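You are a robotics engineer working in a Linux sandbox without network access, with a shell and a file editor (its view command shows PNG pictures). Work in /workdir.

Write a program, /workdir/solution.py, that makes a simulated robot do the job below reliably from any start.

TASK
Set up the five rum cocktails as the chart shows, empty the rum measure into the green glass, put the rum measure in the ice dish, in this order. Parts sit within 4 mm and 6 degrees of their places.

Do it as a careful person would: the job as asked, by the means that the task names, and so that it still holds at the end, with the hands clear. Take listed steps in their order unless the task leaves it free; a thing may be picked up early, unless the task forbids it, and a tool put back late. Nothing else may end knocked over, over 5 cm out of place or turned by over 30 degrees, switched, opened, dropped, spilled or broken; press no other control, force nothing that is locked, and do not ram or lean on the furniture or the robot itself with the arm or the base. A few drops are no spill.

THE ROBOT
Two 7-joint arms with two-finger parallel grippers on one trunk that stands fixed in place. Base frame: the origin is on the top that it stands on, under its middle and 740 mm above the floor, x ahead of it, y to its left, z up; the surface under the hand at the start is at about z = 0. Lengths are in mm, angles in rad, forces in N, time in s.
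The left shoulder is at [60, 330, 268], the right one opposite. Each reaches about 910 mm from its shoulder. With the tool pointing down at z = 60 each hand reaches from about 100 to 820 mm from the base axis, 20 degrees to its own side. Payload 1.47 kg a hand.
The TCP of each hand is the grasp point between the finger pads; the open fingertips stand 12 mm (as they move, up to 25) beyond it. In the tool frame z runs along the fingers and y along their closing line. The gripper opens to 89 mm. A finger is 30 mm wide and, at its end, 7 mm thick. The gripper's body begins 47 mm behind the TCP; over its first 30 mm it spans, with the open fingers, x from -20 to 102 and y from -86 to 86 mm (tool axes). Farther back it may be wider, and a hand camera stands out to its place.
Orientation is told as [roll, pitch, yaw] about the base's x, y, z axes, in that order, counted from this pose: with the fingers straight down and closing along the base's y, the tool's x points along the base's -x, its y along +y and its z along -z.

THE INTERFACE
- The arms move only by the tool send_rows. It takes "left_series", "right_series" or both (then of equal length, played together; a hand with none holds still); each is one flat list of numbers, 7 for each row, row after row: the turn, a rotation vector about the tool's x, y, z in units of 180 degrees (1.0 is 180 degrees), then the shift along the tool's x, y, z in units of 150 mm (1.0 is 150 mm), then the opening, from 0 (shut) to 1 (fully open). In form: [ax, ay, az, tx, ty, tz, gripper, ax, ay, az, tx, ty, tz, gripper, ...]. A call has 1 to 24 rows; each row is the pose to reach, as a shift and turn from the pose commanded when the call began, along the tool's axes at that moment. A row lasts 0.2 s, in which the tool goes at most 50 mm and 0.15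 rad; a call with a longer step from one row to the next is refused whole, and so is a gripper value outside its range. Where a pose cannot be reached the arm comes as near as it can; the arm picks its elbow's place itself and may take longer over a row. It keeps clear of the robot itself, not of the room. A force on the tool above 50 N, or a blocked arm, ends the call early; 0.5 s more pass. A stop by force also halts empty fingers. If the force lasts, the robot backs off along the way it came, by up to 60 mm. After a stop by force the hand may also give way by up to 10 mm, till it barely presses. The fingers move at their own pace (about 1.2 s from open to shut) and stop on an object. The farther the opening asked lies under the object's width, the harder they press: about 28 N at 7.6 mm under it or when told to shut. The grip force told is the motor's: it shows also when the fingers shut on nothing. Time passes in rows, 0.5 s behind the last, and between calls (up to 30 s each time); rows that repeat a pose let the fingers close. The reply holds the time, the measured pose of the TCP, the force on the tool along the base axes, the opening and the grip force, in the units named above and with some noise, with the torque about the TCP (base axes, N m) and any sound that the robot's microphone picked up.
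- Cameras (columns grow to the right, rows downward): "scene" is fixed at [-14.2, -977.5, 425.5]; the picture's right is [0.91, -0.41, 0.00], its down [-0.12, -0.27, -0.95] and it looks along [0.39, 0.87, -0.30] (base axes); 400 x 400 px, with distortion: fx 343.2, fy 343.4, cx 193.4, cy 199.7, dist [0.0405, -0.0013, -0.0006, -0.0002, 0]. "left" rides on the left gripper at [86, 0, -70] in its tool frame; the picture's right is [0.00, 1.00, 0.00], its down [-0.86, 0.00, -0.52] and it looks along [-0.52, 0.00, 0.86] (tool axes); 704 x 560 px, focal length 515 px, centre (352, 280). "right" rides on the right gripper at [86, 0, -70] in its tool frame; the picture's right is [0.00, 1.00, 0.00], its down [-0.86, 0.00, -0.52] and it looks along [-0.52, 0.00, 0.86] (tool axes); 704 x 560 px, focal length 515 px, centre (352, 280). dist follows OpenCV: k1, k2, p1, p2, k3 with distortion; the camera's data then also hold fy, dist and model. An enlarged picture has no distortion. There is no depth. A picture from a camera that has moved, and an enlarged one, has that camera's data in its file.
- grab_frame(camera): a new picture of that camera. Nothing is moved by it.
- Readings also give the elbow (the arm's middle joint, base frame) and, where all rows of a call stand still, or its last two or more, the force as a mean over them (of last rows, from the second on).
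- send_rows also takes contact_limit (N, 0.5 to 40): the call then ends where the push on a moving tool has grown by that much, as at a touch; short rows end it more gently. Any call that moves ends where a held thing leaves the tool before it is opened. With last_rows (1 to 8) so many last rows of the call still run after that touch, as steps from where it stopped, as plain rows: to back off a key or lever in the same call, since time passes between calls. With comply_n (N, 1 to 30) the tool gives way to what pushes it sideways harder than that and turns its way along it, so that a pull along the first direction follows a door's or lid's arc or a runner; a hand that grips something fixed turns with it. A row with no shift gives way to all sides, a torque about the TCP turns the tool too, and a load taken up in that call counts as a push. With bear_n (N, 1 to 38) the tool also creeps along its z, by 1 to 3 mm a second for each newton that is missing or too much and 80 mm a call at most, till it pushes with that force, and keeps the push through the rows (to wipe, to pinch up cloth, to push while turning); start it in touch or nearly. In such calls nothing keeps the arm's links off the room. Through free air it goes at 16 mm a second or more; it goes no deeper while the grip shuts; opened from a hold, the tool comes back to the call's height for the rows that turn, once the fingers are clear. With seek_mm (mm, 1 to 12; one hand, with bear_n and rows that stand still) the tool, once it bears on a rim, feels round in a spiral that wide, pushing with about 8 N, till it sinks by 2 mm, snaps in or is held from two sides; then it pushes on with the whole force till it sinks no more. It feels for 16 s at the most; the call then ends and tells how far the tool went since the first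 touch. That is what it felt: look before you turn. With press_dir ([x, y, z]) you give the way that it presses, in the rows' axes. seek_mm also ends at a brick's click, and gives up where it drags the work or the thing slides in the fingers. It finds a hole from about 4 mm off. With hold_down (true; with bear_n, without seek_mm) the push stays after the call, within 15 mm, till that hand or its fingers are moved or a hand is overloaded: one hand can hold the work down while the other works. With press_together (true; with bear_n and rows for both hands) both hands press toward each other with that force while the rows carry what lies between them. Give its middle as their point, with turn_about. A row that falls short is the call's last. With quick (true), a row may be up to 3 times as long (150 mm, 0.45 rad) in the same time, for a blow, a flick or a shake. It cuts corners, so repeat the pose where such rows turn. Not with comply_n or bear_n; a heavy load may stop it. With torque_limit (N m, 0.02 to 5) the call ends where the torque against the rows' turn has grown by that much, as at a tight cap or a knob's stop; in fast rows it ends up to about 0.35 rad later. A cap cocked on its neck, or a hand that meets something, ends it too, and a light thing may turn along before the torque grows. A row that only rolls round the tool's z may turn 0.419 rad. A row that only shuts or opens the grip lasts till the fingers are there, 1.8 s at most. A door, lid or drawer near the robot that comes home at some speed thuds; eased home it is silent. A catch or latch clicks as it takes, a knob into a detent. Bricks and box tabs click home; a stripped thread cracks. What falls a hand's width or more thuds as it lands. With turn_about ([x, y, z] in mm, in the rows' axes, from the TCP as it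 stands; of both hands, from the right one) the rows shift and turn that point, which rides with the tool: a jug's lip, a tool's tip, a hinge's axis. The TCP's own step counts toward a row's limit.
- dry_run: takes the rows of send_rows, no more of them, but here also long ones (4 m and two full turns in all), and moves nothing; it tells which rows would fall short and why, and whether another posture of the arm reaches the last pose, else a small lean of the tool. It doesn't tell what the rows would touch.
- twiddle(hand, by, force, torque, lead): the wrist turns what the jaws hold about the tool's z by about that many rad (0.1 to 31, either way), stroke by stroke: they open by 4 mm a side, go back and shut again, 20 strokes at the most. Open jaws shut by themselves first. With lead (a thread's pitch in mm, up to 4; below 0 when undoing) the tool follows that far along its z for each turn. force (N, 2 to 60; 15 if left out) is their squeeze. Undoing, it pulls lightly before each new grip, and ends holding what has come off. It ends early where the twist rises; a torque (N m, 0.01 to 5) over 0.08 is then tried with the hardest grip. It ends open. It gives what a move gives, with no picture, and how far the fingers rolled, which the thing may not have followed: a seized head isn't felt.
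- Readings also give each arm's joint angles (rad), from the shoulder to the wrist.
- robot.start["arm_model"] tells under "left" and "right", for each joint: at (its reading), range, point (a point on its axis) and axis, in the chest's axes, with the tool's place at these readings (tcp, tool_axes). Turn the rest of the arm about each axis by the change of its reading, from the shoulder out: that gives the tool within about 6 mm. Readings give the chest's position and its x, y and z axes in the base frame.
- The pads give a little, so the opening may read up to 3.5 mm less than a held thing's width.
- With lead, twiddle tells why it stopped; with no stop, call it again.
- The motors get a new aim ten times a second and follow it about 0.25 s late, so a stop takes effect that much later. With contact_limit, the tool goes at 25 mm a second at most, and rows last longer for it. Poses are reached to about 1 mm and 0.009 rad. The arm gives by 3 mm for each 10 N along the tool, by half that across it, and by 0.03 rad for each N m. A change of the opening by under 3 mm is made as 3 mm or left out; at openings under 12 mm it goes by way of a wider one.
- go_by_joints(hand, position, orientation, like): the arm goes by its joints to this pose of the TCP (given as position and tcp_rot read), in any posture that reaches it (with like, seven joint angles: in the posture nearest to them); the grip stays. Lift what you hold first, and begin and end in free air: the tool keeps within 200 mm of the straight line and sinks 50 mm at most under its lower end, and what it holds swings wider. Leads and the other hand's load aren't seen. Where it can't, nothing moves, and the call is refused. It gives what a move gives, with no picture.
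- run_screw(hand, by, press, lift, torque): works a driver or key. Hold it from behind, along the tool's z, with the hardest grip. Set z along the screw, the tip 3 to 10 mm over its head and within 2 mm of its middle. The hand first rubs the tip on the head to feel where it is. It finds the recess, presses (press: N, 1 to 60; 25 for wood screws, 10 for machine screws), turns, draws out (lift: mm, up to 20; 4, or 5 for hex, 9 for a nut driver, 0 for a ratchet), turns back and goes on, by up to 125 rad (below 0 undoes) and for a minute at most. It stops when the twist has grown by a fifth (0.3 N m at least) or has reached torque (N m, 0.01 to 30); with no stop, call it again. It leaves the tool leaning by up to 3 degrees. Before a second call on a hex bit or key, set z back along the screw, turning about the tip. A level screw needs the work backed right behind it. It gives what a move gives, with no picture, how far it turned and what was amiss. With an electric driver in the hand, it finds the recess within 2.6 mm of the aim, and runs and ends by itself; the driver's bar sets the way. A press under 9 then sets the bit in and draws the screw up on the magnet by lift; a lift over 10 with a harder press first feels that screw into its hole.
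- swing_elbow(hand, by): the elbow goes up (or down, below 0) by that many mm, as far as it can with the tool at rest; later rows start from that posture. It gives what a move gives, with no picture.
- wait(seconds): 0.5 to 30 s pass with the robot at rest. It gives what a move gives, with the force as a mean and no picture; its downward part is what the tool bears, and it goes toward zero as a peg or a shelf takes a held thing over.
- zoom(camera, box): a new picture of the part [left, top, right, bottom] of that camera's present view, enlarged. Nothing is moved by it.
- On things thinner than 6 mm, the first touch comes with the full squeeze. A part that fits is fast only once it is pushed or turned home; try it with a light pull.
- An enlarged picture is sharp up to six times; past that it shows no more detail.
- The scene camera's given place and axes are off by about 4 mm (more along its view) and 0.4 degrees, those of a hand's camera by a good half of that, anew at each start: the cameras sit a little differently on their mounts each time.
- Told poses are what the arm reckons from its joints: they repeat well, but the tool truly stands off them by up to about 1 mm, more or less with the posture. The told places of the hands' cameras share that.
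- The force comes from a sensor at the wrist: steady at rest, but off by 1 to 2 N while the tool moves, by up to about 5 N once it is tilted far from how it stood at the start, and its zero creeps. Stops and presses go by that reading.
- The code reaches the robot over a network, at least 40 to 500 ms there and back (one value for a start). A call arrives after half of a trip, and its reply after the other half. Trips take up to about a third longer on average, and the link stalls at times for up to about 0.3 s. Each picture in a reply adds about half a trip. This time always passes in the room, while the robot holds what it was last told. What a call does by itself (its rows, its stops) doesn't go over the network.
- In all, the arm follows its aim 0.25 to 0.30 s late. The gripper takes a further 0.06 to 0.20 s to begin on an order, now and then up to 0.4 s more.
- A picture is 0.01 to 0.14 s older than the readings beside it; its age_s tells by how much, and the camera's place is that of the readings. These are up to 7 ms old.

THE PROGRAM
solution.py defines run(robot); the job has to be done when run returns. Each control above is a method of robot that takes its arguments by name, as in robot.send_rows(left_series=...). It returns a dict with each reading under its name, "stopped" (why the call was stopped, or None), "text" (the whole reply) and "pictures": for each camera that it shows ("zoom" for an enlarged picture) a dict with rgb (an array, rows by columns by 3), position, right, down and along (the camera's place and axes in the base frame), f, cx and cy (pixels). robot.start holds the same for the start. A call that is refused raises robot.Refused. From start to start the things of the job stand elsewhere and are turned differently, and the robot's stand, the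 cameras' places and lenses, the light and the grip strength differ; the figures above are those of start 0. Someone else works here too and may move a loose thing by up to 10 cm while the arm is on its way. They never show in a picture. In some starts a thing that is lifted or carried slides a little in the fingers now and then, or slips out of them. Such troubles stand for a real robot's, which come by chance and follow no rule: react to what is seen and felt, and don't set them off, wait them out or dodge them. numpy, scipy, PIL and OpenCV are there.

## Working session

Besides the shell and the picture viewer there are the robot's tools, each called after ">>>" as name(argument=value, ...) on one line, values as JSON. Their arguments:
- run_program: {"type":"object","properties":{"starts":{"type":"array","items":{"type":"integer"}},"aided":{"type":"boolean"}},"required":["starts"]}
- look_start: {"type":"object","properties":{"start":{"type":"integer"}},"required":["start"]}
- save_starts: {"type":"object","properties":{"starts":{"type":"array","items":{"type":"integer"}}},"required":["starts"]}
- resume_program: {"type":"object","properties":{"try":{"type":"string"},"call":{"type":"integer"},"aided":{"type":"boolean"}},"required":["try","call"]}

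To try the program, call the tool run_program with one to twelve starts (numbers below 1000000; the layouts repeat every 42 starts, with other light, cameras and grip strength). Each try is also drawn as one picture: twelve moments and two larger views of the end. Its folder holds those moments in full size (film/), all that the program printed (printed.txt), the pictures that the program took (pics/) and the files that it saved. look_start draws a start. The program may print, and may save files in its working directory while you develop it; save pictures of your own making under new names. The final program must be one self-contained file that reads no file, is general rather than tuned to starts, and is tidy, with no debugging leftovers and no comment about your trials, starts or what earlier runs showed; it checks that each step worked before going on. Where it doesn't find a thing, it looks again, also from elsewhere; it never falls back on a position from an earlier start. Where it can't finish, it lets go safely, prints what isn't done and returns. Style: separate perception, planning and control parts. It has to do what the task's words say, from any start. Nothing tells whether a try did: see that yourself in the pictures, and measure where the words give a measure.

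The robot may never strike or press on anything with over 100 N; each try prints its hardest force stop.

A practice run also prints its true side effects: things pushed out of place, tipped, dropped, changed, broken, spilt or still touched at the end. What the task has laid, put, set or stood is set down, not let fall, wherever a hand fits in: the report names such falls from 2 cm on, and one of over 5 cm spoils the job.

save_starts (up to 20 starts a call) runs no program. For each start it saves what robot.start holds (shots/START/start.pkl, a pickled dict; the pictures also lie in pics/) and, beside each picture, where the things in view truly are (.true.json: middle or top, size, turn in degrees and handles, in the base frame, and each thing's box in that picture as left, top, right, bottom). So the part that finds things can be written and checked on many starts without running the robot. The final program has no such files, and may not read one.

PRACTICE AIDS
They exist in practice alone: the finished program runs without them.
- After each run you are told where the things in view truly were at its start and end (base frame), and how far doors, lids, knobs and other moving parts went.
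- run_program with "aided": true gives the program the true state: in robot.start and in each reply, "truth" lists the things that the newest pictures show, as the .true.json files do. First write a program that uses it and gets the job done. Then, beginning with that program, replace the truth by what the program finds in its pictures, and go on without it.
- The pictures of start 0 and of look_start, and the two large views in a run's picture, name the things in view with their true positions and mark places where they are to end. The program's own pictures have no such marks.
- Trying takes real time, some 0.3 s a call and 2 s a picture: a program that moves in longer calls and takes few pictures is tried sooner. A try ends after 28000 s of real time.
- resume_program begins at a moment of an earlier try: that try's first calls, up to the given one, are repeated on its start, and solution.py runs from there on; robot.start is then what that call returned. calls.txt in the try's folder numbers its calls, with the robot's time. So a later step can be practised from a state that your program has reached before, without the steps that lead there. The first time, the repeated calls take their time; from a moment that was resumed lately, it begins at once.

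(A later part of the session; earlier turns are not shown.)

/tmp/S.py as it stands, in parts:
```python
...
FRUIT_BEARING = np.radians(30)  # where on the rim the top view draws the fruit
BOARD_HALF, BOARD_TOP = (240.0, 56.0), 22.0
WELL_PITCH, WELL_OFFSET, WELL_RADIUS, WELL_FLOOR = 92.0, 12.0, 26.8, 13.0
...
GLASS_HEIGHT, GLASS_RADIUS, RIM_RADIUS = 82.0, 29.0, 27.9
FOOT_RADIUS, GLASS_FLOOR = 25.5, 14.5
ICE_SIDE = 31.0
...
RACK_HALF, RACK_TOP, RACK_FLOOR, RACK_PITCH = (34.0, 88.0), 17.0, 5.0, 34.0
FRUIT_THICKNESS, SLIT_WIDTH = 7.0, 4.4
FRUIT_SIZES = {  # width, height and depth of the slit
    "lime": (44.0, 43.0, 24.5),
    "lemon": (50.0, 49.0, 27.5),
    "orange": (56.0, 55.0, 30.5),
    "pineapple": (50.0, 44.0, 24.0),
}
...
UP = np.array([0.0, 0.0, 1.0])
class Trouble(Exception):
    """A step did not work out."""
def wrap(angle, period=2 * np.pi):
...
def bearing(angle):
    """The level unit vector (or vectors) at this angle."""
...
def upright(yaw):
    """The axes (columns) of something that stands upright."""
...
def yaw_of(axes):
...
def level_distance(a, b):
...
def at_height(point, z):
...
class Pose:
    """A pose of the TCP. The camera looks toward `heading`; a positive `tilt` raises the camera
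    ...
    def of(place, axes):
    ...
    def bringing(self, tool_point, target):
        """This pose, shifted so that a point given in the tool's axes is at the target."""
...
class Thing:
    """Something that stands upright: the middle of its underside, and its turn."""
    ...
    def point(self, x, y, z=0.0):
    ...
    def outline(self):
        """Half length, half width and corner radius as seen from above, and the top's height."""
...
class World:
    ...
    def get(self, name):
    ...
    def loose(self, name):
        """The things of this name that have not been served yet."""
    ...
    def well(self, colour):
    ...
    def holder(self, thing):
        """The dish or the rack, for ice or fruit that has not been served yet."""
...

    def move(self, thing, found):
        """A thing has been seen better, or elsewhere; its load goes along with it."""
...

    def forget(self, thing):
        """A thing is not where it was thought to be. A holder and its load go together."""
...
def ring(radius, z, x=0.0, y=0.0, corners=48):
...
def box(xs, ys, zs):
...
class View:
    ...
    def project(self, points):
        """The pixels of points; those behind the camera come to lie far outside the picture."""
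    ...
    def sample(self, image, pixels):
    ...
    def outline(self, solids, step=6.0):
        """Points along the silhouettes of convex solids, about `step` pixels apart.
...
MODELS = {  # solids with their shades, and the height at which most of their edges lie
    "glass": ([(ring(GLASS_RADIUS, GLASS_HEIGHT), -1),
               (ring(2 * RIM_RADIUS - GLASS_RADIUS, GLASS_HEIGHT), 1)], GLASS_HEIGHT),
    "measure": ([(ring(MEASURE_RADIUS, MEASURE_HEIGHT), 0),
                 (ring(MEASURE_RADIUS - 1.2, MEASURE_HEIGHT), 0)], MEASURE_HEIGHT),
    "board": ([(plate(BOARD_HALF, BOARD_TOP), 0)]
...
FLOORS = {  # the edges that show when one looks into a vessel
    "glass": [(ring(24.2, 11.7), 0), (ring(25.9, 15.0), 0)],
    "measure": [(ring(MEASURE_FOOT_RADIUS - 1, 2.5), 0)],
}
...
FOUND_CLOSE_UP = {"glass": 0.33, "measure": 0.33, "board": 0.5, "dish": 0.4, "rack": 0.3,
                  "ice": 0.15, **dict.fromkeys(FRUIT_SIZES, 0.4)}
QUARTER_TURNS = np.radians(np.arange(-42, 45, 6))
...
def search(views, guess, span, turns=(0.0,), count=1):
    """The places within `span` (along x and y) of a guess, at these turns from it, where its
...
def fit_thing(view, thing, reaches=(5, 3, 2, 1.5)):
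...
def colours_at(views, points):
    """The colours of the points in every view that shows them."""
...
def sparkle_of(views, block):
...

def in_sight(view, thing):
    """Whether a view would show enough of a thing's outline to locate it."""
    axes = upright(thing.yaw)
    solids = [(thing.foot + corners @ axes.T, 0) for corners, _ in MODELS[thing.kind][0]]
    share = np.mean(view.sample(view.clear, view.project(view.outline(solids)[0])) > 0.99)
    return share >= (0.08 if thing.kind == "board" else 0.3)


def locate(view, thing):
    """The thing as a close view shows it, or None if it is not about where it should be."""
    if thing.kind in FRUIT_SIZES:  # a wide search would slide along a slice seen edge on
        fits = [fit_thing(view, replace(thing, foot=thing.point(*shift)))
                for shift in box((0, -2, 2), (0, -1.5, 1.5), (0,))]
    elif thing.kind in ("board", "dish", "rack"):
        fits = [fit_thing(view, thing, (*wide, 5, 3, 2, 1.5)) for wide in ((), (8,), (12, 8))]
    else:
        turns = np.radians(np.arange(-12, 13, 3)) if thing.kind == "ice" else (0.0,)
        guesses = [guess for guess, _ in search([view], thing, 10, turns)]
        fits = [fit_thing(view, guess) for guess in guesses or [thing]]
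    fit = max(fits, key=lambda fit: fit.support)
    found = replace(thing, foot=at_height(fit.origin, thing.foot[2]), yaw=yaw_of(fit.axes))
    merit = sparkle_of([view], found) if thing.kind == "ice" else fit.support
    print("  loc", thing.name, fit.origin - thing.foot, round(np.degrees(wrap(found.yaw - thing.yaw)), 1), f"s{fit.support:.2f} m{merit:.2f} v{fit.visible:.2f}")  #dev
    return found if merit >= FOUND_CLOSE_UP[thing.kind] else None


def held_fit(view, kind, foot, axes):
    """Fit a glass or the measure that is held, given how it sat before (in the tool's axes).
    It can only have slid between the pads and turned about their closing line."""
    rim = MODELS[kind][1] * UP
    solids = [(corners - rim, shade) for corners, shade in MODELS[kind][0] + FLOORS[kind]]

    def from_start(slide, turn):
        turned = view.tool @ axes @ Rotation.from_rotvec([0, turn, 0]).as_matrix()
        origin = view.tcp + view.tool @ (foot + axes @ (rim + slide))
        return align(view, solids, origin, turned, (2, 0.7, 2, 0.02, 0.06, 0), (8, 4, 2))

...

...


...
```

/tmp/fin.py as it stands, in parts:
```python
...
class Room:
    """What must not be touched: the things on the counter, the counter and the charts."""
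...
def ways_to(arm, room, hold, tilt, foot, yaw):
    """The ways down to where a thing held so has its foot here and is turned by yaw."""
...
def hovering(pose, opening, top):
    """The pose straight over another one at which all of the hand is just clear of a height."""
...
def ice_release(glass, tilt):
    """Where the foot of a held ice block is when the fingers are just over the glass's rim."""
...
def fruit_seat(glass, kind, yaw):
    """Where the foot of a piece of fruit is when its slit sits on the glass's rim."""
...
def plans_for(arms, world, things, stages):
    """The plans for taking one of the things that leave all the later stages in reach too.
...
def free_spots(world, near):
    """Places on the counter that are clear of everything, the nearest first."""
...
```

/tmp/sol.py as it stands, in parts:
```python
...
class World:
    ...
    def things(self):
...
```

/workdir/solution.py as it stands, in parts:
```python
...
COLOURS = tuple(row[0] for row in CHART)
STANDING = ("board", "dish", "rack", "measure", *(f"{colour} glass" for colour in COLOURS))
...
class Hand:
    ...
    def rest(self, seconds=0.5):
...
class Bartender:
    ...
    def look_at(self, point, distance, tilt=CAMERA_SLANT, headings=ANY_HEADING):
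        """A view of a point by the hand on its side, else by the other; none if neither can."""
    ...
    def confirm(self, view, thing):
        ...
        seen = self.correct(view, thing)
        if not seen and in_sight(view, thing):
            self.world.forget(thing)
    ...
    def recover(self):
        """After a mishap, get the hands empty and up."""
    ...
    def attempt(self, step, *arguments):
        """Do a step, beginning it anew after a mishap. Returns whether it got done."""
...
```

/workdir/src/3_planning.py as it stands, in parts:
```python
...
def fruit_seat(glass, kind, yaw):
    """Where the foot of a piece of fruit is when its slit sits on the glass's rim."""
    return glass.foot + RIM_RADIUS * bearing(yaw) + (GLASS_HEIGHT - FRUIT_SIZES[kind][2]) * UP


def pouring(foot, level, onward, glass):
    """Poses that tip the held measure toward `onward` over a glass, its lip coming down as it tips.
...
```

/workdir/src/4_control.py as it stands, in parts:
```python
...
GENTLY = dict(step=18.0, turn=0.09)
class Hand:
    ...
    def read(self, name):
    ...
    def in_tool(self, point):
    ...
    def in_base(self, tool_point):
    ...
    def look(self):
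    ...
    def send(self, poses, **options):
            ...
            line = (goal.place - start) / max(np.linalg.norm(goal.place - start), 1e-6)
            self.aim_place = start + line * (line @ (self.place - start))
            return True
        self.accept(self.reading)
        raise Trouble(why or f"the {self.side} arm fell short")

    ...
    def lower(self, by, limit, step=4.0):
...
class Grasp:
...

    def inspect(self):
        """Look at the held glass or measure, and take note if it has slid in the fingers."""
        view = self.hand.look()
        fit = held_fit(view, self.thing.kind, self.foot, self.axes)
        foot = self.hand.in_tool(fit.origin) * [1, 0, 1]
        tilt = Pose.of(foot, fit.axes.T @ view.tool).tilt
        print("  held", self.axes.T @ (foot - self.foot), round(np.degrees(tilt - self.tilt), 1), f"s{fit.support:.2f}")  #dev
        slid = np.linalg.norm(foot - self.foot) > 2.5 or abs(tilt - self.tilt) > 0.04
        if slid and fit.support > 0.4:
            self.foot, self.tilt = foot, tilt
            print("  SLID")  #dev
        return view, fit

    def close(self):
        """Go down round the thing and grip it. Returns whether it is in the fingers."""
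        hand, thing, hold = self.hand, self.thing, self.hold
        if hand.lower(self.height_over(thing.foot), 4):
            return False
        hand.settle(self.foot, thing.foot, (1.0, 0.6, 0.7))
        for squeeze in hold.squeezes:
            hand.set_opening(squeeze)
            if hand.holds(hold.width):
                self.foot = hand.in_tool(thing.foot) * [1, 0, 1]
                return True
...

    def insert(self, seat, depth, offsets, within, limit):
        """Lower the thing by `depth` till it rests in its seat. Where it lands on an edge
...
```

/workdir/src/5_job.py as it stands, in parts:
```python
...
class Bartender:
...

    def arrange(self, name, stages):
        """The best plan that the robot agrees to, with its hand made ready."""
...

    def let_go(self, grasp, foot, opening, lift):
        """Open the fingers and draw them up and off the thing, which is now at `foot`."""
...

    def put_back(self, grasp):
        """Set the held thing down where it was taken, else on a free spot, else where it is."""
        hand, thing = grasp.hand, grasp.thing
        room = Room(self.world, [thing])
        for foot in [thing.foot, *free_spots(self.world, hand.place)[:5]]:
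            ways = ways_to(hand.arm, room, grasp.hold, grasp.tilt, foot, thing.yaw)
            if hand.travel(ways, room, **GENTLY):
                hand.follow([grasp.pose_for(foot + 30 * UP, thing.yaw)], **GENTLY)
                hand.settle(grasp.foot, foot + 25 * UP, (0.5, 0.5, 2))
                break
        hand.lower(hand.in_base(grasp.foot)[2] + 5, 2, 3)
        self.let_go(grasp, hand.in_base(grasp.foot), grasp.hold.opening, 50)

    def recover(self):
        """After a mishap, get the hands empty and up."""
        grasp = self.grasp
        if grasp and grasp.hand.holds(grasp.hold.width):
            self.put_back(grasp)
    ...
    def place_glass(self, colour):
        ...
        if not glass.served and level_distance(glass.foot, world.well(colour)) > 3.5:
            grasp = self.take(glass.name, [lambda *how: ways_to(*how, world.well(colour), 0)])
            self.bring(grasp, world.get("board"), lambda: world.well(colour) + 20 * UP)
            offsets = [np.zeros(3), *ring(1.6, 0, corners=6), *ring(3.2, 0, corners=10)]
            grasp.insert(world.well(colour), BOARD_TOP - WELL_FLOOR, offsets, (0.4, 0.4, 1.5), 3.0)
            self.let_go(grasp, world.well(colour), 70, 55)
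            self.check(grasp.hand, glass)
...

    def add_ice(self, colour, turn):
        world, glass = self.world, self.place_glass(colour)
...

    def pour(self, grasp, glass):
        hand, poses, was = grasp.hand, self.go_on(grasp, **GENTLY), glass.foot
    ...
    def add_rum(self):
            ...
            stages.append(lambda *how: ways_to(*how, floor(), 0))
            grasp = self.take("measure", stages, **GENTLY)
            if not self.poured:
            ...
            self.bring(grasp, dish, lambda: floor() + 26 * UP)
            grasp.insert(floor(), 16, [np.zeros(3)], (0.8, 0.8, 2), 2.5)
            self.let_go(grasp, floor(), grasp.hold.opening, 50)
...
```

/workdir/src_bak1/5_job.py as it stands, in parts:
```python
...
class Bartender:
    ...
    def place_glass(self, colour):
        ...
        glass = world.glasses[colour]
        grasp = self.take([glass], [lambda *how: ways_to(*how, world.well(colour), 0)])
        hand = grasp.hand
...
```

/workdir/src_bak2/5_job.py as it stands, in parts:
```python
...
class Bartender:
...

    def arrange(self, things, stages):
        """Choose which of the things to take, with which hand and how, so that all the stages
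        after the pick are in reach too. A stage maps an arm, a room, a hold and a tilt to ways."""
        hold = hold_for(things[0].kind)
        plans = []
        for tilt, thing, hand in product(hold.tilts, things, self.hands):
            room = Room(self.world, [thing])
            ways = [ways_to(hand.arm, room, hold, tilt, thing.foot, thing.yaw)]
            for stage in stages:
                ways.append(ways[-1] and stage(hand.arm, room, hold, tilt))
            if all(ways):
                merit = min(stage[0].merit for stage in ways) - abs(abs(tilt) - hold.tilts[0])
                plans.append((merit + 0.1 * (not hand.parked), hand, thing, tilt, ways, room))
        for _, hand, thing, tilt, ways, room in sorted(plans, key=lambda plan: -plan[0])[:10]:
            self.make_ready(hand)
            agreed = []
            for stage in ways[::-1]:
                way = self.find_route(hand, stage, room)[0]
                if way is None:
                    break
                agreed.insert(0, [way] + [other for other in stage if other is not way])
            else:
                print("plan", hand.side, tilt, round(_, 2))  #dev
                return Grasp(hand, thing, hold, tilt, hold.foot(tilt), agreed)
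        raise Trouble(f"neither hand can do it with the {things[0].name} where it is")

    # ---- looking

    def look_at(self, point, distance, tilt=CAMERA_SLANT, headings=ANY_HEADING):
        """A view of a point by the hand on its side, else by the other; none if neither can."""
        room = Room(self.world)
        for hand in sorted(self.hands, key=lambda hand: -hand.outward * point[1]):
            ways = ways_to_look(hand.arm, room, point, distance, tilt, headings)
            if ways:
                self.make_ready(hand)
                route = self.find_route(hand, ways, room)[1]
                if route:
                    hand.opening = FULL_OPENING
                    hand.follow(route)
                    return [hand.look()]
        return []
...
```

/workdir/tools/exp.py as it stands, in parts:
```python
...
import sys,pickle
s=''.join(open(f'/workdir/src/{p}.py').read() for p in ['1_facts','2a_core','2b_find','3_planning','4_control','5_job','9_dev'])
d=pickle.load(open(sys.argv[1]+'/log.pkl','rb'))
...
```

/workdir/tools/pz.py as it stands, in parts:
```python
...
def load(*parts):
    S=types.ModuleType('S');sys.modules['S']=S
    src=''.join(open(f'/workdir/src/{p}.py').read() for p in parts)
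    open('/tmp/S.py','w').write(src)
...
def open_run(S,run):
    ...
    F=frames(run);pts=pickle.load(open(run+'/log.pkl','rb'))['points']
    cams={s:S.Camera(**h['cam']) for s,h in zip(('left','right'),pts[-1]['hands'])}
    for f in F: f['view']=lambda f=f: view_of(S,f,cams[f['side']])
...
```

```bash
cd /workdir && cat > /tmp/ed.py <<'E'
def sub(path,old,new,count=1):
    p='/workdir/src/'+path+'.py';s=open(p).read()
    assert s.count(old)>=1,(path,old[:60])
    assert count!=1 or s.count(old)==1,(path,'several',old[:60])
    open(p,'w').write(s.replace(old,new))
def between(path,a,b,new):
    p='/workdir/src/'+path+'.py';s=open(p).read()
    i=s.index(a);j=s.index(b,i) if b else len(s)
    open(p,'w').write(s[:i]+new+s[j:])
E
python3 - <<'E'
import sys;sys.path.insert(0,'/tmp')
from ed import *
sub('1_facts','FRUIT_THICKNESS, SLIT_WIDTH = 7.0, 4.4','FRUIT_THICKNESS, SLIT_RADIUS = 7.0, 27.1  # the latter: where the slit goes over a glass\'s wall')
sub('1_facts','''    def move(self, thing, found):''','''    def served_with(self, glass, kind):
        """The ice in a glass, or the fruit on it."""
        return next((thing for thing in self.things if thing.served and thing.kind == kind
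                     and level_distance(thing.foot, glass.foot) < WELL_PITCH / 2), None)

    def move(self, thing, found):''')
# perception
between('2b_find','def in_sight','def held_fit','''def in_sight(view, thing):
    """Whether a view would show enough of a thing's outline to locate it."""
    axes = upright(thing.yaw)
    solids = [(thing.foot + corners @ axes.T, 0) for corners, _ in MODELS[thing.kind][0]]
    points = view.outline(solids)[0]
    share = np.mean(view.sample(view.clear, view.project(points)) > 0.99)
    if thing.kind == "ice":  # it vanishes where the dish mirrors a lamp
        print("  glare", round(np.mean(colours_at([view], points).min(1) > 235), 2))  #dev
        share *= np.mean(colours_at([view], points).min(1) > 235) < 0.4
    return share >= (0.08 if thing.kind == "board" else 0.3)


def locate(view, thing):
    """The thing as a close view shows it, or None if it is not about where it should be."""
    in_glass = thing.kind == "ice" and thing.served
    if thing.kind in FRUIT_SIZES:  # a wide search would slide along a slice seen edge on
        fits = [fit_thing(view, replace(thing, foot=thing.point(*shift)))
                for shift in box((0, -2, 2), (0, -1.5, 1.5), (0,))]
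    elif thing.kind in ("board", "dish", "rack"):
        fits = [fit_thing(view, thing, (*wide, 5, 3, 2, 1.5)) for wide in ((), (8,), (12, 8))]
    elif in_glass:
        fits = [fit_thing(view, replace(thing, foot=thing.point(*shift), yaw=thing.yaw + turn))
                for turn in QUARTER_TURNS for shift in [(0, 0), *ring(2, 0, corners=4)]]
    else:
        turns = np.radians(np.arange(-12, 13, 3)) if thing.kind == "ice" else (0.0,)
        guesses = [guess for guess, _ in search([view], thing, 10, turns)]
        fits = [fit_thing(view, guess) for guess in guesses or [thing]]
    fit = max(fits, key=lambda fit: fit.support)
    found = replace(thing, foot=at_height(fit.origin, thing.foot[2]), yaw=yaw_of(fit.axes))
    sparkles = thing.kind != "ice" or sparkle_of([view], found) > (0.5 if in_glass else 0.12)
    print("  loc", thing.name, fit.origin - thing.foot, round(np.degrees(wrap(found.yaw - thing.yaw)), 1), f"s{fit.support:.2f} m{sparkle_of([view], found):.2f} v{fit.visible:.2f}")  #dev
    return found if fit.support >= FOUND_CLOSE_UP[thing.kind] and sparkles else None


''')
sub('2b_find','"ice": 0.15,','"ice": 0.33,')
# planning
sub('3_planning','glass.foot + RIM_RADIUS * bearing(yaw) + (GLASS_HEIGHT - FRUIT_SIZES','glass.foot + SLIT_RADIUS * bearing(yaw) + (GLASS_HEIGHT - FRUIT_SIZES')
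sub('3_planning','''def pouring(foot''','''class Groping:
    """Where to aim next while a thing keeps landing on the edge of its seat. The seat lies at
    one of the offsets, likely a small one, and takes the thing from up to `play` away."""

    def __init__(self, offsets, play):
        self.offsets = offsets
        self.chances = np.exp(-0.5 * (np.linalg.norm(offsets, axis=1) / 1.4) ** 2)
        self.takes = np.exp(-(np.linalg.norm(offsets[:, None] - offsets, axis=2) / play) ** 4)

    def aim(self):
        return self.offsets[np.argmax(self.takes @ self.chances)]

    def missed(self, landing):
        nearest = np.argmin(np.linalg.norm(self.offsets - landing, axis=1))
        self.chances *= 1 - 0.9 * self.takes[nearest]


def pouring(foot''')
# control
sub('4_control','''            self.aim_place = start + line * (line @ (self.place - start))
''','''            self.aim_place = start + line * (line @ (self.place - start))
            if not np.allclose(goal.axes, self.aim_axes, atol=0.01):
                self.aim_axes = self.axes
''')
between('4_control','    def inspect(self):','    def close(self):','''    def inspect(self):
        """Look at a held glass or measure, and take note if it has slid in the fingers."""
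        if self.thing.kind not in FLOORS:
            return None
        view = self.hand.look()
        fit = held_fit(view, self.thing.kind, self.foot, self.axes)
        foot = self.hand.in_tool(fit.origin) * [1, 0, 1]
        tilt = Pose.of(foot, fit.axes.T @ view.tool).tilt
        print("  held", self.axes.T @ (foot - self.foot), round(np.degrees(tilt - self.tilt), 1), f"s{fit.support:.2f}")  #dev
        slid = np.linalg.norm(foot - self.foot) > 3 or abs(tilt - self.tilt) > 0.04
        if slid and fit.support > 0.35:
            self.foot, self.tilt = foot, tilt
            print("  SLID")  #dev
        return view, fit

    def move_to(self, foot, yaw=None):
        """Bring the thing's foot to a spot in the air. If it touches something, it has slid."""
        if self.hand.follow([self.pose_for(foot, yaw)], contact_limit=5):
            print("  BUMP", self.hand.in_base(self.foot) - foot)  #dev
            self.hand.shift(10 * UP)
            self.inspect()

''')
between('4_control','    def insert(self',None,'''    def insert(self, seat, depth, groping, within, limit):
        """Lower the thing by `depth` till it rests in its seat, groping for that if need be."""
        hand = self.hand
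        for _ in range(14):
            self.inspect()
            over = seat + groping.aim() + (depth + 3.5) * UP
            self.move_to(over)
            hand.settle(self.foot, over, within)
            above = hand.pose
            if hand.lower(6.5, 0.7 * limit, 0.55 * limit) and self.height_over(seat) > depth - 2:
                print("  missed", at_height(over - seat, 0), hand.in_base(self.foot) - seat)  #dev
                groping.missed(hand.in_base(self.foot) - seat)
            elif hand.lower(self.height_over(seat) + 5, limit, limit):
                print("  insert", at_height(over - seat, 0), hand.in_base(self.foot) - seat, hand.read("contact_force"))  #dev
                if self.height_over(seat) < depth / 2:
                    return
            else: print("  no touch")  #dev
            hand.follow([above], step=5)
        raise Trouble(f"the {self.thing.name} does not go into its place")
''')
# job
between('5_job','    def arrange(self','    def let_go','''    def arrange(self, things, stages):
        """The best plan that the robot agrees to, with its hand made ready."""
        hands = {hand.arm: hand for hand in self.hands}
        plans = plans_for(hands, self.world, things, stages)
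        for plan in sorted(plans, key=lambda plan: 0.1 * hands[plan.arm].parked - plan.merit)[:10]:
            hand, room = hands[plan.arm], Room(self.world, [plan.thing])
            self.make_ready(hand)
            if all(hand.find_route(ways, room)[0] for ways in plan.ways[::-1]):
                print("plan", hand.side, plan.tilt, round(plan.merit, 2))  #dev
                return Grasp(hand, plan)
        raise Trouble(f"neither hand can do it with the {things[0].name} where it is")

    def go_on(self, grasp, **speed):
        """Go to where the next stage begins, and return its poses."""
        poses = grasp.hand.travel(grasp.ways.pop(0), Room(self.world, [grasp.thing]), **speed)
        if not poses:
            raise Trouble(f"the {grasp.hand.side} hand finds no way")
        return poses

    def grip(self, things, stages=()):
        """Grip one of the things in a way that suits the stages that are to follow."""
        grasp = self.arrange(things, stages)
        hand, thing, opening = grasp.hand, grasp.thing, grasp.hold.opening
        hand.set_opening(opening)
        self.go_on(grasp)
        for decisive in (self.world.holder(thing) or thing, thing):
            view = hand.look()
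            self.confirm(view, decisive)
            if decisive is not thing:
                self.correct(view, thing)
            grip = grasp.pose_for(thing.foot, thing.yaw)
            hand.follow([hovering(grip, opening, thing.outline[3])])
        if not grasp.close():
            self.world.forget(thing)
            raise Trouble(f"the fingers do not get hold of the {thing.name}")
        self.grasp = grasp
        return grasp

    def take(self, things, stages, **speed):
        grasp = self.grip(things, stages)
        grasp.hand.shift(18 * UP, step=6)
        grasp.hand.rise(**speed)
        return grasp

    def bring(self, grasp, target, spot):
        """Carry the held thing to a spot over a target, looking at the target on the way down.
        `spot` is a function, as the target's place gets corrected."""
        self.go_on(grasp)
        grasp.inspect()
        seen = self.confirm(grasp.look(), target)
        grasp.move_to(spot())
        (self.correct if seen else self.confirm)(grasp.look(), target)

''')
between('5_job','    def put_back','    def recover','''    def put_back(self, grasp):
        """Set the held thing down where it was taken, else on a free spot, else where it is."""
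        hand, thing, support = grasp.hand, grasp.thing, 0.0
        room = Room(self.world, [thing])
        hand.rise(**GENTLY)
        grasp.inspect()
        for foot in [thing.foot, *free_spots(self.world, hand.place)[:5]]:
            ways = ways_to(hand.arm, room, grasp.hold, grasp.tilt, foot, thing.yaw)
            if hand.travel(ways, room, **GENTLY):
                grasp.move_to(foot + 30 * UP, thing.yaw)
                hand.settle(grasp.foot, foot + 25 * UP, (0.5, 0.5, 2))
                support = foot[2]
                break
        hand.lower(hand.in_base(grasp.foot)[2] + 20, 2, 3)
        self.let_go(grasp, at_height(hand.in_base(grasp.foot), support), grasp.hold.opening, 50)

''')
sub('5_job','self.take(glass.name, [lambda','self.take([glass], [lambda')
sub('5_job','''            offsets = [np.zeros(3), *ring(1.6, 0, corners=6), *ring(3.2, 0, corners=10)]
            grasp.insert(world.well(colour), BOARD_TOP - WELL_FLOOR, offsets, (0.4, 0.4, 1.5), 3.0)
''','''            groping = Groping(box(*[np.linspace(-5, 5, 21)] * 2, (0,)), 1.2)
            grasp.insert(world.well(colour), BOARD_TOP - WELL_FLOOR, groping, (0.4, 0.4, 1.5), 3.0)
''')
between('5_job','    def add_ice','    def pour(','''    def lower_ice_into(self, glass, yaw):
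        """Let a block go as deep in the glass as the fingers reach. Returns the block."""
        self.find("ice")
        grasp = self.take(self.world.loose("ice"), [lambda arm, room, hold, tilt: ways_to(
            arm, Room(self.world, [glass]), hold, tilt, ice_release(glass, tilt), yaw)])
        hand, block = grasp.hand, grasp.thing
        self.bring(grasp, glass, lambda: glass.foot + (GLASS_HEIGHT + 10) * UP)
        hand.settle(grasp.foot, glass.foot + (GLASS_HEIGHT + 7) * UP, (0.8, 0.8, 1.0))
        release = ice_release(glass, grasp.tilt)
        if hand.lower(grasp.height_over(release), 2, 3):
            print("  touched", hand.in_base(grasp.foot) - release)  #dev
            hand.shift(1.0 * UP)
        if grasp.height_over(release) > 9 or not hand.holds(ICE_SIDE):
            raise Trouble("the ice does not go into the glass")
        self.let_go(grasp, glass.foot + GLASS_FLOOR * UP, 35, 45)
        block.yaw, block.served = yaw, True
        self.check(hand, block)
        return block

    def add_ice(self, colour, turn):
        """If the block has turned as it fell, its glass is turned to make up for that."""
        glass = self.place_glass(colour)
        yaw = self.world.get("board").yaw + turn
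        block = self.world.served_with(glass, "ice") or self.lower_ice_into(glass, yaw)
        for _ in range(2):
            error = wrap(yaw - block.yaw, np.pi / 2)
            if abs(error) > np.radians(3.5):
                print("  TURN", np.degrees(error))  #dev
                grasp = self.grip([glass])
                grasp.turn(error)
                block.yaw = yaw
                self.let_go(grasp, glass.foot, 70, 75)
                self.check(grasp.hand, block)

    def garnish(self, colour, kind):
        world, glass = self.world, self.place_glass(colour)
        self.find(kind)
        yaw, slit = world.get("board").yaw + FRUIT_BEARING, FRUIT_SIZES[kind][2]
        grasp = self.take(world.loose(kind), [lambda arm, room, hold, tilt: ways_to(
            arm, Room(world, [glass]), hold, tilt, fruit_seat(glass, kind, yaw), yaw)])
        self.bring(grasp, glass, lambda: fruit_seat(glass, kind, yaw) + (slit + 9) * UP)
        seat, fruit = fruit_seat(glass, kind, yaw), grasp.thing
        groping = Groping(np.outer(np.linspace(-5, 5, 101), bearing(yaw)), 0.65)
        grasp.insert(seat, slit, groping, (0.3, 0.8, 1.0), 1.5)
        self.let_go(grasp, seat, grasp.hold.opening, 28)
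        fruit.yaw, fruit.served = yaw, True
        self.check(grasp.hand, fruit)

''')
sub('5_job','self.take("measure", stages','self.take([measure], stages')
sub('5_job','grasp.insert(floor(), 16, [np.zeros(3)], (0.8','grasp.insert(floor(), 16, Groping(np.zeros((1, 3)), 1.0), (0.8')
sub('4_control','''    def close(self):''','''    def turn(self, by):
        """Turn the thing where it stands."""
        pose = self.hand.pose
        turned = replace(pose, heading=pose.heading + by)
        self.hand.follow([turned.bringing(self.foot, pose.place + pose.axes @ self.foot)], turn=0.03)

    def close(self):''')
E
cat > /tmp/i6.py <<'E'
import sys,time;sys.path.insert(0,'/workdir/tools')
from pz import *
S=load('1_facts','2a_core','2b_find');S.print=lambda *a:0
for run in sorted(glob.glob('/workdir/runs/02[5-7]*')):
    F=open_run(S,run);o=[]
    for n,f in F.items():
        if f['step'] and f['step'][0]=='add_ice' and f['where'][-2]=='take' and f['r'][f['side']+'_finger_force']<1:
            t,foot,yaw=nearest_truth(f,['ice block']);v=f['view']();b=S.Thing('ice',S.at_height(foot,4)+[1,1,0],yaw+.03)
            pts=v.outline([(b.foot+S.MODELS['ice'][0][0][0]@S.upright(yaw).T,0)])[0]
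            g=np.mean(S.colours_at([v],pts).min(1)>235);r=S.locate(v,b)
            if g>0.15 or not r: o.append(f"{n}:g{g:.2f} {np.hypot(*(r.foot-foot)[:2]) if r else -1:.1f}")
    print(run[14:],*o)
E
python3 /tmp/i6.py
```

```text
025_start6
025_start9 192:g0.19 1.0
026_start1
026_start10 194:g0.23 0.3 223:g0.54 1.7 225:g0.26 0.2
026_start11 240:g0.26 0.6
026_start12
026_start13 279:g0.33 0.1 281:g0.22 0.3 343:g0.35 1.4
026_start29 194:g0.61 0.5 225:g0.24 0.2
026_start3
026_start33 242:g0.19 0.6 271:g0.51 0.4 273:g0.64 0.1
026_start4 263:g0.52 1.4 265:g0.33 0.9
026_start7
027_start12 244:g0.00 -1.0 246:g0.81 -1.0 265:g0.00 -1.0 267:g0.76 -1.0 286:g0.36 -1.0 288:g0.77 -1.0 307:g0.02 -1.0 309:g0.77 -1.0 328:g0.74 -1.0 330:g0.67 -1.0 349:g0.71 -1.0 351:g0.76 -1.0
027_start13 248:g0.52 1.7
027_start14 302:g0.34 1.1 304:g0.20 0.6
027_start15
027_start16
027_start29
027_start3
027_start33 189:g0.22 0.4 191:g0.87 0.1
027_start4 190:g0.48 0.4 253:g0.64 1.3 255:g0.23 1.2
027_start6
027_start7 263:g0.20 0.1 265:g0.51 1.1
027_start9 257:g0.23 0.3
```

```bash
cd /workdir && python3 - <<'E'
import sys;sys.path.insert(0,'/tmp')
from ed import *
between('2b_find','def in_sight','def locate','''def outline_in(view, thing):
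    axes = upright(thing.yaw)
    solids = [(thing.foot + corners @ axes.T, 0) for corners, _ in MODELS[thing.kind][0]]
    return view.outline(solids)[0]


def in_sight(view, thing):
    """Whether a view would show enough of a thing's outline to locate it."""
    share = np.mean(view.sample(view.clear, view.project(outline_in(view, thing))) > 0.99)
    return share >= (0.08 if thing.kind == "board" else 0.3)


def dazzled(view, thing):
    """Whether glare washes out the thing's place, as where the dish mirrors a lamp."""
    return np.mean(colours_at([view], outline_in(view, thing)).min(1) > 235) > 0.35


''')
sub('5_job','if not seen and in_sight(view, thing):','if not seen and in_sight(view, thing) and not dazzled(view, thing):')
E
cat > /tmp/e2.py <<'E'

def _run(L):
    b=Bartender(L); w=b.world
    rng=np.random.default_rng(int(abs(L.start['left_position'][0])*10))
    b.attempt(b.find,*STANDING)
    def drop(name,goal):
        g=b.take(w.loose(name),[lambda arm,room,hold,tilt: ways_to(arm,Room(w,w.things),hold,tilt,goal,0)])
        h=g.hand
        way,route=h.find_route(g.ways[0],Room(w,[g.thing]))
        k=int(rng.integers(2,9))
        h.follow(route[:k]); h.opening=min(g.hold.width+12,88); h.follow(route[k:k+2])
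        spot=at_height(h.in_base(g.foot),0)
        w.things.remove(g.thing); b.grasp=None; h.rest(2)
        print('DROP',name,spot)
        b.look_at(spot,430); b.look_at(spot,400,0.2); b.look_at(spot,400,0.9)
    names=['ice','lime','pineapple','ice','orange']+[f'{c} glass' for c in rng.permutation(COLOURS)[:4]]+['measure']
    for n in names:
        try:
            b.recover(); print('==',n)
            drop(n,w.well(COLOURS[rng.integers(5)])+(0 if 'glass' in n or n=='measure' else 60)*UP)
        except Exception as x: print('T',repr(x)[:100])
E
python3 tools/build.py dev && cat /tmp/e2.py >> solution.py && python3 -c "import ast;ast.parse(open('/workdir/solution.py').read())"
```

```text
(no output)
```

>>> run_program(starts=[18,19,20,21,22,23], aided=true)

```text
start 18: the program ran to its end; ended at 641 s after 319 calls; force stops 0; side effects: fl glass blue is still touched; picture: runs/030_start18/film.png
truly, at the start (base frame, mm): tasting board middle [224.0, 116.0, 11.0], turned 82.0 degrees; green glass middle [391.0, -12.0, 41.0], turned -29.0 degrees; ice block middle [191.0, 472.0, 20.0], turned 106.0 degrees; lime wheel middle [433.0, -247.0, 27.0], turned -99.0 degrees; blue glass middle [445.0, 404.0, 41.0], turned -154.0 degrees; ice block middle [166.0, 527.0, 20.0], turned 113.0 degrees; lime wheel middle [366.0, -236.0, 27.0], turned -99.0 degrees; orange glass middle [371.0, 241.0, 41.0], turned 0.0 degrees; ice block middle [137.0, 447.0, 20.0], turned 120.0 degrees; orange wheel middle [500.0, -258.0, 33.0], turned -99.0 degrees; yellow glass middle [491.0, -58.0, 41.0], turned 91.0 degrees; pineapple wedge middle [399.0, -241.0, 27.0], turned -99.0 degrees; red glass middle [468.0, 217.0, 41.0], turned 163.0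 degrees; lemon wheel middle [467.0, -252.0, 30.0], turned -99.0 degrees; rum measure middle [483.0, 301.0, 28.0], turned 43.0 degrees; dish top [151.0, 487.0, 4.0], turned 115.0 degrees
truly, at the end (base frame, mm): tasting board middle [224.0, 116.0, 11.0], turned 82.0 degrees; green glass middle [391.0, -12.0, 41.0], turned -29.0 degrees; blue glass middle [435.0, 281.0, 27.0], turned -138.0 degrees; orange glass middle [241.0, 345.0, 49.0], turned 28.0 degrees; ice block middle [137.0, 447.0, 20.0], turned 120.0 degrees; yellow glass middle [441.0, -70.0, 41.0], turned 89.0 degrees; pineapple wedge middle [294.0, -102.0, 22.0], turned -46.0 degrees; red glass middle [357.0, 345.0, 27.0], turned 126.0 degrees; lemon wheel middle [467.0, -252.0, 30.0], turned -99.0 degrees; rum measure middle [483.0, 301.0, 28.0], turned 42.0 degrees; recipe chart middle [643.0, 351.0, 133.0], turned -90.0 degrees; ice dish middle [151.0, 487.0, 7.0], turned 115.0 degrees; leaflet middle [657.0, -101.0, 133.0], turned -92.0 degrees
[304] T Trouble('the yellow glass is not where it was')
[319] T Trouble('the fingers do not get hold of the measure')

start 19: the program ran to its end; ended at 518 s after 341 calls; force stops 0; side effects: spilled 25 ml or g; something was spilt; picture: runs/030_start19/film.png
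truly, at the start (base frame, mm): tasting board middle [327.0, -90.0, 11.0], turned -91.0 degrees; green glass middle [503.0, -419.0, 41.0], turned 90.0 degrees; lime wheel middle [363.0, -420.0, 27.0], turned -76.0 degrees; blue glass middle [398.0, 209.0, 41.0], turned 68.0 degrees; lime wheel middle [297.0, -437.0, 27.0], turned -76.0 degrees; orange wheel middle [429.0, -403.0, 33.0], turned -76.0 degrees; yellow glass middle [457.0, -160.0, 41.0], turned -140.0 degrees; pineapple wedge middle [330.0, -428.0, 27.0], turned -76.0 degrees; red glass middle [282.0, 241.0, 41.0], turned 3.0 degrees; lemon wheel middle [396.0, -411.0, 30.0], turned -76.0 degrees; rum measure middle [493.0, 169.0, 28.0], turned -4.0 degrees; recipe chart middle [643.0, 127.0, 133.0], turned -91.0 degrees
truly, at the end (base frame, mm): 
[329] DROP measure [440.25  20.71   0.  ]

start 20: the program ran to its end; ended at 521 s after 329 calls; force stops 0; side effects: fl glass green was dropped, not set down; fl glass yellow was dropped, not set down; fl glass blue was dropped, not set down; fl glass red was dropped, not set down; picture: runs/030_start20/film.png
truly, at the start (base frame, mm): tasting board middle [273.0, -101.0, 11.0], turned -101.0 degrees; green glass middle [476.0, -210.0, 41.0], turned -52.0 degrees; lime wheel middle [447.0, -406.0, 27.0], turned -90.0 degrees; blue glass middle [472.0, 137.0, 41.0], turned 74.0 degrees; ice block middle [184.0, 378.0, 20.0], turned -124.0 degrees; lime wheel middle [379.0, -406.0, 27.0], turned -90.0 degrees; orange glass middle [456.0, -80.0, 41.0], turned 105.0 degrees; ice block middle [266.0, 397.0, 20.0], turned -117.0 degrees; orange wheel middle [515.0, -407.0, 33.0], turned -90.0 degrees; yellow glass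 middle [471.0, -308.0, 41.0], turned -52.0 degrees; pineapple wedge middle [413.0, -406.0, 27.0], turned -90.0 degrees; red glass middle [472.0, 17.0, 41.0], turned 57.0 degrees; lemon wheel middle [481.0, -406.0, 30.0], turned -90.0 degrees; rum measure middle [202.0, 236.0, 28.0], turned 95.0 degrees; dish top [225.0, 388.0, 4.0], turned -122.0 degrees; recipe chart middle [661.0, 171.0, 133.0], turned -91.0 degrees
truly, at the end (base frame, mm): tasting board middle [273.0, -101.0, 11.0], turned -101.0 degrees; green glass middle [458.0, -159.0, 28.0], turned -99.0 degrees; lime wheel middle [401.0, -344.0, 22.0], turned -84.0 degrees; blue glass middle [395.0, 41.0, 27.0], turned -24.0 degrees; ice block middle [184.0, 378.0, 20.0], turned -124.0 degrees; lime wheel middle [379.0, -406.0, 27.0], turned -90.0 degrees; orange glass middle [456.0, -80.0, 41.0], turned 104.0 degrees; orange wheel middle [388.0, -297.0, 28.0], turned -51.0 degrees; yellow glass middle [424.0, -242.0, 28.0], turned -122.0 degrees; pineapple wedge middle [383.0, -322.0, 18.0], turned -66.0 degrees; red glass middle [485.0, -14.0, 27.0], turned 138.0 degrees; lemon wheel middle [481.0, -406.0, 30.0], turned -90.0 degrees; rum measure middle [202.0, 236.0, 28.0], turned 95.0 degrees; dish top [225.0, 388.0, 4.0], turned -122.0 degrees; ice dish middle [225.0, 388.0, 7.0], turned -122.0 degrees
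[329] T Trouble('the fingers do not get hold of the measure')

start 21: the program ran to its end; ended at 625 s after 345 calls; force stops 0; side effects: spilled 24 ml or g; something was spilt; picture: runs/030_start21/film.png
truly, at the start (base frame, mm): tasting board middle [220.0, 72.0, 11.0], turned -91.0 degrees; green glass middle [419.0, -49.0, 41.0], turned 148.0 degrees; ice block middle [163.0, 480.0, 20.0], turned -101.0 degrees; lime wheel middle [375.0, -284.0, 27.0], turned -78.0 degrees; blue glass middle [416.0, 295.0, 41.0], turned 135.0 degrees; ice block middle [161.0, 420.0, 20.0], turned -94.0 degrees; lime wheel middle [309.0, -299.0, 27.0], turned -78.0 degrees; orange glass middle [403.0, 47.0, 41.0], turned -15.0 degrees; ice block middle [223.0, 477.0, 20.0], turned -87.0 degrees; orange wheel middle [442.0, -270.0, 33.0], turned -78.0 degrees; yellow glass middle [332.0, -158.0, 41.0], turned -168.0 degrees; pineapple wedge middle [342.0, -292.0, 27.0], turned -78.0 degrees; red glass middle [394.0, 173.0, 41.0], turned -61.0 degrees; lemon wheel middle [408.0, -277.0, 30.0], turned -78.0 degrees; rum measure middle [441.0, 394.0, 28.0], turned 140.0 degrees; dish top [192.0, 449.0, 4.0], turned -92.0 degrees
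truly, at the end (base frame, mm): tasting board middle [220.0, 72.0, 11.0], turned -91.0 degrees; green glass middle [468.0, 16.0, 27.0], turned 102.0 degrees; ice block middle [235.0, 260.0, 29.0], turned 156.0 degrees; lime wheel middle [375.0, -284.0, 27.0], turned -78.0 degrees; blue glass middle [425.0, 325.0, 27.0], turned 142.0 degrees; ice block middle [161.0, 420.0, 20.0], turned -94.0 degrees; lime wheel middle [268.0, -194.0, 4.0], turned -113.0 degrees; orange glass middle [442.0, 131.0, 28.0], turned -63.0 degrees; ice block middle [252.0, 347.0, 16.0], turned -87.0 degrees; orange wheel middle [303.0, 5.0, 4.0], turned -163.0 degrees; yellow glass middle [332.0, -158.0, 41.0], turned -168.0 degrees; pineapple wedge middle [288.0, -153.0, 16.0], turned -93.0 degrees; red glass middle [372.0, 160.0, 28.0], turned -61.0 degrees; lemon wheel middle [408.0, -277.0, 30.0], turned -78.0 degrees; rum measure middle [331.0, 343.0, 19.0], turned 43.0 degrees; dish top [192.0, 449.0, 4.0], turned -92.0 degrees
[336] DROP measure [338.12 279.45   0.  ]

start 22: the program ran to its end; ended at 637 s after 387 calls; force stops 0; side effects: spilled 24 ml or g; fl glass yellow was dropped, not set down; fl glass blue was dropped, not set down; fl glass green was dropped, not set down; fl glass orange was dropped, not set down; something was spilt; picture: runs/030_start22/film.png
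truly, at the start (base frame, mm): tasting board middle [272.0, 28.0, 11.0], turned -93.0 degrees; green glass middle [424.0, -236.0, 41.0], turned -91.0 degrees; ice block middle [225.0, 514.0, 20.0], turned 165.0 degrees; lime wheel middle [259.0, -278.0, 27.0], turned -87.0 degrees; blue glass middle [489.0, 341.0, 41.0], turned 74.0 degrees; lime wheel middle [191.0, -281.0, 27.0], turned -87.0 degrees; orange glass middle [508.0, 14.0, 41.0], turned 3.0 degrees; ice block middle [219.0, 455.0, 20.0], turned 179.0 degrees; orange wheel middle [327.0, -274.0, 33.0], turned -87.0 degrees; yellow glass middle [452.0, -69.0, 41.0], turned -92.0 degrees; pineapple wedge middle [225.0, -279.0, 27.0], turned -87.0 degrees; red glass middle [437.0, 106.0, 41.0], turned -49.0 degrees; lemon wheel middle [293.0, -276.0, 30.0], turned -87.0 degrees; rum measure middle [388.0, 465.0, 28.0], turned -101.0 degrees; leaflet middle [657.0, -192.0, 133.0], turned -90.0 degrees
truly, at the end (base frame, mm): tasting board middle [272.0, 28.0, 11.0], turned -93.0 degrees; green glass middle [414.0, -168.0, 28.0], turned -111.0 degrees; ice block middle [293.0, 380.0, 16.0], turned 113.0 degrees; lime wheel middle [274.0, -95.0, 44.0], turned -38.0 degrees; blue glass middle [371.0, 213.0, 27.0], turned -3.0 degrees; ice block middle [271.0, 343.0, 16.0], turned -89.0 degrees; lime wheel middle [191.0, -281.0, 27.0], turned -87.0 degrees; orange glass middle [500.0, 51.0, 28.0], turned -27.0 degrees; ice block middle [219.0, 455.0, 20.0], turned 179.0 degrees; orange wheel middle [268.0, -165.0, 26.0], turned -97.0 degrees; yellow glass middle [469.0, -97.0, 28.0], turned -124.0 degrees; pineapple wedge middle [224.0, -228.0, 13.0], turned 70.0 degrees; red glass middle [430.0,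 105.0, 41.0], turned -60.0 degrees; lemon wheel middle [293.0, -276.0, 30.0], turned -87.0 degrees; rum measure middle [360.0, 358.0, 19.0], turned 175.0 degrees; ice dish middle [192.0, 487.0, 7.0], turned 174.0 degrees
[378] DROP measure [337.46 246.31   0.  ]

start 23: the program ran to its end; ended at 498 s after 300 calls; force stops 0; side effects: none; picture: runs/030_start23/film.png
truly, at the start (base frame, mm): tasting board middle [290.0, -93.0, 11.0], turned -89.0 degrees; green glass middle [476.0, -160.0, 41.0], turned -175.0 degrees; ice block middle [368.0, 457.0, 20.0], turned -179.0 degrees; lime wheel middle [279.0, -465.0, 27.0], turned -103.0 degrees; blue glass middle [410.0, 116.0, 41.0], turned -72.0 degrees; ice block middle [309.0, 447.0, 20.0], turned -172.0 degrees; lime wheel middle [213.0, -450.0, 27.0], turned -103.0 degrees; orange glass middle [470.0, -73.0, 41.0], turned 51.0 degrees; ice block middle [379.0, 398.0, 20.0], turned -165.0 degrees; orange wheel middle [345.0, -481.0, 33.0], turned -103.0 degrees; yellow glass middle [430.0, -333.0, 41.0], turned 148.0 degrees; pineapple wedge middle [246.0, -457.0, 27.0], turned -103.0 degrees; red glass middle [432.0, 17.0, 41.0], turned 88.0 degrees; lemon wheel middle [312.0, -473.0, 30.0], turned -103.0 degrees; rum measure middle [483.0, 261.0, 28.0], turned 74.0 degrees; dish top [344.0, 423.0, 4.0], turned -170.0 degrees
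truly, at the end (base frame, mm): tasting board middle [290.0, -93.0, 11.0], turned -89.0 degrees; green glass middle [507.0, -119.0, 27.0], turned 143.0 degrees; ice block middle [355.0, 384.0, 20.0], turned 110.0 degrees; blue glass middle [460.0, 235.0, 27.0], turned -152.0 degrees; ice block middle [316.0, 420.0, 20.0], turned 172.0 degrees; lime wheel middle [213.0, -450.0, 27.0], turned -103.0 degrees; orange glass middle [471.0, -77.0, 41.0], turned 64.0 degrees; ice block middle [383.0, 401.0, 20.0], turned -164.0 degrees; orange wheel middle [324.0, -367.0, 28.0], turned -49.0 degrees; yellow glass middle [430.0, -333.0, 41.0], turned 148.0 degrees; pineapple wedge middle [279.0, -376.0, 22.0], turned -78.0 degrees; red glass middle [394.0, -16.0, 41.0], turned 90.0 degrees; lemon wheel middle [312.0, -473.0, 30.0], turned -103.0 degrees; rum measure middle [497.0, 267.0, 28.0], turned 72.0 degrees; dish top [344.0, 423.0, 4.0], turned -170.0 degrees; recipe chart middle [640.0, 203.0, 133.0], turned -89.0 degrees
[258] T Trouble('the fingers do not get hold of the orange glass')
[300] T Trouble('the fingers do not get hold of the measure')
```

```bash
cd /workdir && cat > /tmp/d1.py <<'E'
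import sys,time;sys.path.insert(0,'/workdir/tools')
from pz import *
import re
S=load('1_facts','2a_core','2b_find');S.print=lambda *a:0
out=[]
for run in sorted(glob.glob('/workdir/runs/030*')):
    d=pickle.load(open(run+'/log.pkl','rb'));F=frames(run);L=d['log']
    for l in open(run+'/log.txt'):
        m=re.match(r'\[(\d+)\] DROP (.*) \[(.*)\]',l)
        if not m: continue
        n=int(m[1]);name=m[2];spot=np.array(m[3].split(),float)
        G=[f for f in F if f['n']>n and f['where'][-2]=='look_at'][:3]
        key={'ice':'ice block','measure':'rum measure'}.get(name,name)
        before=[x for e in L[:n-4] for x in e.get('truth') or [] if x['name'].startswith(key) and 'centre' in x]
        bs={tuple(x['centre']) for x in before}
        c=[x for x in G[0]['truth'] if x['name'].startswith(key) and 'centre' in x and tuple(x['centre']) not in bs]
        t=min(c,key=lambda x:np.hypot(*(x['centre']-spot)[:2])) if c else None
        out.append(dict(run=run,n=n,name=name,spot=spot,frames=[f['n'] for f in G],t=t))
        print(run[-2:],n,name,t and (round(np.hypot(*(t['centre']-spot)[:2])),t['centre'],t['yaw'],t['tilt']))
pickle.dump(out,open('/tmp/drops.pkl','wb'))
E
python3 /tmp/d1.py
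```

```text
18 49 ice (136, [304.0, 444.0, 16.0], -23.0, 0)
18 80 lime (78, [362.0, -88.0, 22.0], -124.0, 0)
18 111 pineapple (49, [294.0, -102.0, 22.0], -46.0, 0)
18 146 ice (89, [242.0, 412.0, 16.0], 84.0, 0)
18 179 orange (79, [379.0, -101.0, 28.0], -133.0, 2)
18 209 red glass (102, [357.0, 344.0, 27.0], 127.0, 88)
18 248 orange glass (85, [242.0, 344.0, 49.0], 28.0, 88)
18 284 blue glass (87, [434.0, 281.0, 28.0], -138.0, 88)
19 49 ice None
19 79 lime None
19 108 pineapple None
19 139 ice (93, [356.0, 123.0, 38.0], 38.0, 0)
19 170 orange (70, [440.0, -302.0, 4.0], -78.0, 90)
19 200 orange glass (172, [139.0, 14.0, 28.0], 49.0, 88)
19 230 red glass (129, [312.0, 25.0, 50.0], -1.0, 88)
19 260 blue glass None
19 294 yellow glass (99, [488.0, -67.0, 28.0], -83.0, 88)
19 329 measure (99, [464.0, 117.0, 19.0], -4.0, 85)
20 49 ice (39, [293.0, 263.0, 16.0], -177.0, 180)
20 83 lime (41, [399.0, -347.0, 22.0], -70.0, 2)
20 115 pineapple (23, [383.0, -322.0, 18.0], -66.0, 70)
20 146 ice (56, [292.0, 192.0, 16.0], -174.0, 0)
20 178 orange (52, [388.0, -297.0, 28.0], -51.0, 0)
20 208 red glass (150, [459.0, -2.0, 28.0], -12.0, 88)
20 241 yellow glass (107, [424.0, -242.0, 28.0], -122.0, 88)
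20 272 blue glass (160, [395.0, 41.0, 27.0], -24.0, 88)
20 306 green glass (149, [458.0, -159.0, 28.0], -99.0, 88)
21 48 ice (19, [252.0, 347.0, 16.0], -87.0, 0)
21 77 lime (88, [268.0, -194.0, 4.0], -113.0, 90)
21 111 pineapple (47, [288.0, -153.0, 16.0], -93.0, 56)
21 142 ice (46, [235.0, 260.0, 29.0], 156.0, 0)
21 175 orange (89, [303.0, 5.0, 4.0], -163.0, 90)
21 204 red glass (117, [394.0, 128.0, 28.0], -60.0, 88)
21 238 green glass (113, [468.0, 15.0, 27.0], 102.0, 88)
21 269 blue glass (111, [422.0, 328.0, 28.0], 137.0, 88)
21 305 orange glass (143, [442.0, 131.0, 28.0], -63.0, 88)
21 336 measure (64, [331.0, 343.0, 19.0], 43.0, 85)
22 85 ice (112, [285.0, 368.0, 16.0], 109.0, 0)
22 117 lime (46, [274.0, -95.0, 44.0], -38.0, 1)
22 151 pineapple (28, [224.0, -228.0, 13.0], 70.0, 78)
22 186 ice (124, [271.0, 343.0, 16.0], -89.0, 180)
22 218 orange (53, [268.0, -165.0, 26.0], -97.0, 90)
22 251 yellow glass (159, [469.0, -97.0, 28.0], -124.0, 88)
22 282 orange glass (118, [500.0, 51.0, 28.0], -27.0, 88)
22 317 blue glass (205, [371.0, 213.0, 27.0], -3.0, 88)
22 344 green glass (117, [414.0, -168.0, 28.0], -111.0, 88)
22 378 measure (114, [360.0, 358.0, 19.0], 175.0, 85)
23 49 ice (107, [330.0, 401.0, 20.0], 171.0, 0)
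23 80 lime (13, [307.0, -188.0, 17.0], 30.0, 90)
23 110 pineapple (75, [279.0, -376.0, 22.0], -78.0, 0)
23 140 ice (81, [355.0, 384.0, 20.0], 110.0, 90)
23 171 orange (23, [324.0, -367.0, 28.0], -49.0, 0)
23 201 red glass (22, [394.0, -16.0, 41.0], 90.0, 0)
23 232 green glass (101, [507.0, -119.0, 29.0], 165.0, 84)
23 277 blue glass (193, [460.0, 234.0, 27.0], -152.0, 88)
```

```bash
cd /workdir && cat > /tmp/d2.py <<'E'
import sys,time;sys.path.insert(0,'/workdir/tools')
from pz import *
S=load('1_facts','2a_core','2b_find');S.print=lambda *a:0
D=pickle.load(open('/tmp/drops.pkl','rb'));ims=[];R={}
for d in D:
    if d['t'] and any(k in d['name'] for k in sys.argv[3:]):
        F=R.get(d['run']) or R.setdefault(d['run'],open_run(S,d['run']))
        v=F[d['frames'][0]]['view']();w=int(sys.argv[1])
        im=cv2.resize(crop(draw(v),v,d['t']['centre'],w,w),(190,190),interpolation=cv2.INTER_CUBIC);cv2.putText(im,f"{d['run'][-2:]}-{d['n']}",(3,14),0,.5,(255,0,0),1);ims.append(im)
grid(ims,int(sys.argv[2]))
E
sed -i "s/cams={s:S.Camera(\*\*h\['cam'\]) for s,h in zip(('left','right'),pts\[-1\]\['hands'\])}/cams={s:S.Camera(**h['cam']) for s,h in zip(('left','right'),pts[-1]['hands'])} if len(pts)>1 else {s:(lambda G:S.calibrated(S.Camera.as_told(picture(G[0]),*tool_of(S,G[0]['r'],s)),[picture(f)['rgb'] for f in G]))([f for f in F if f['side']==s and f['width']>88][:4]) for s in('left','right')}/" tools/pz.py; python3 /tmp/d2.py 170 7 glass measure ice
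```

```text
(no output)
```

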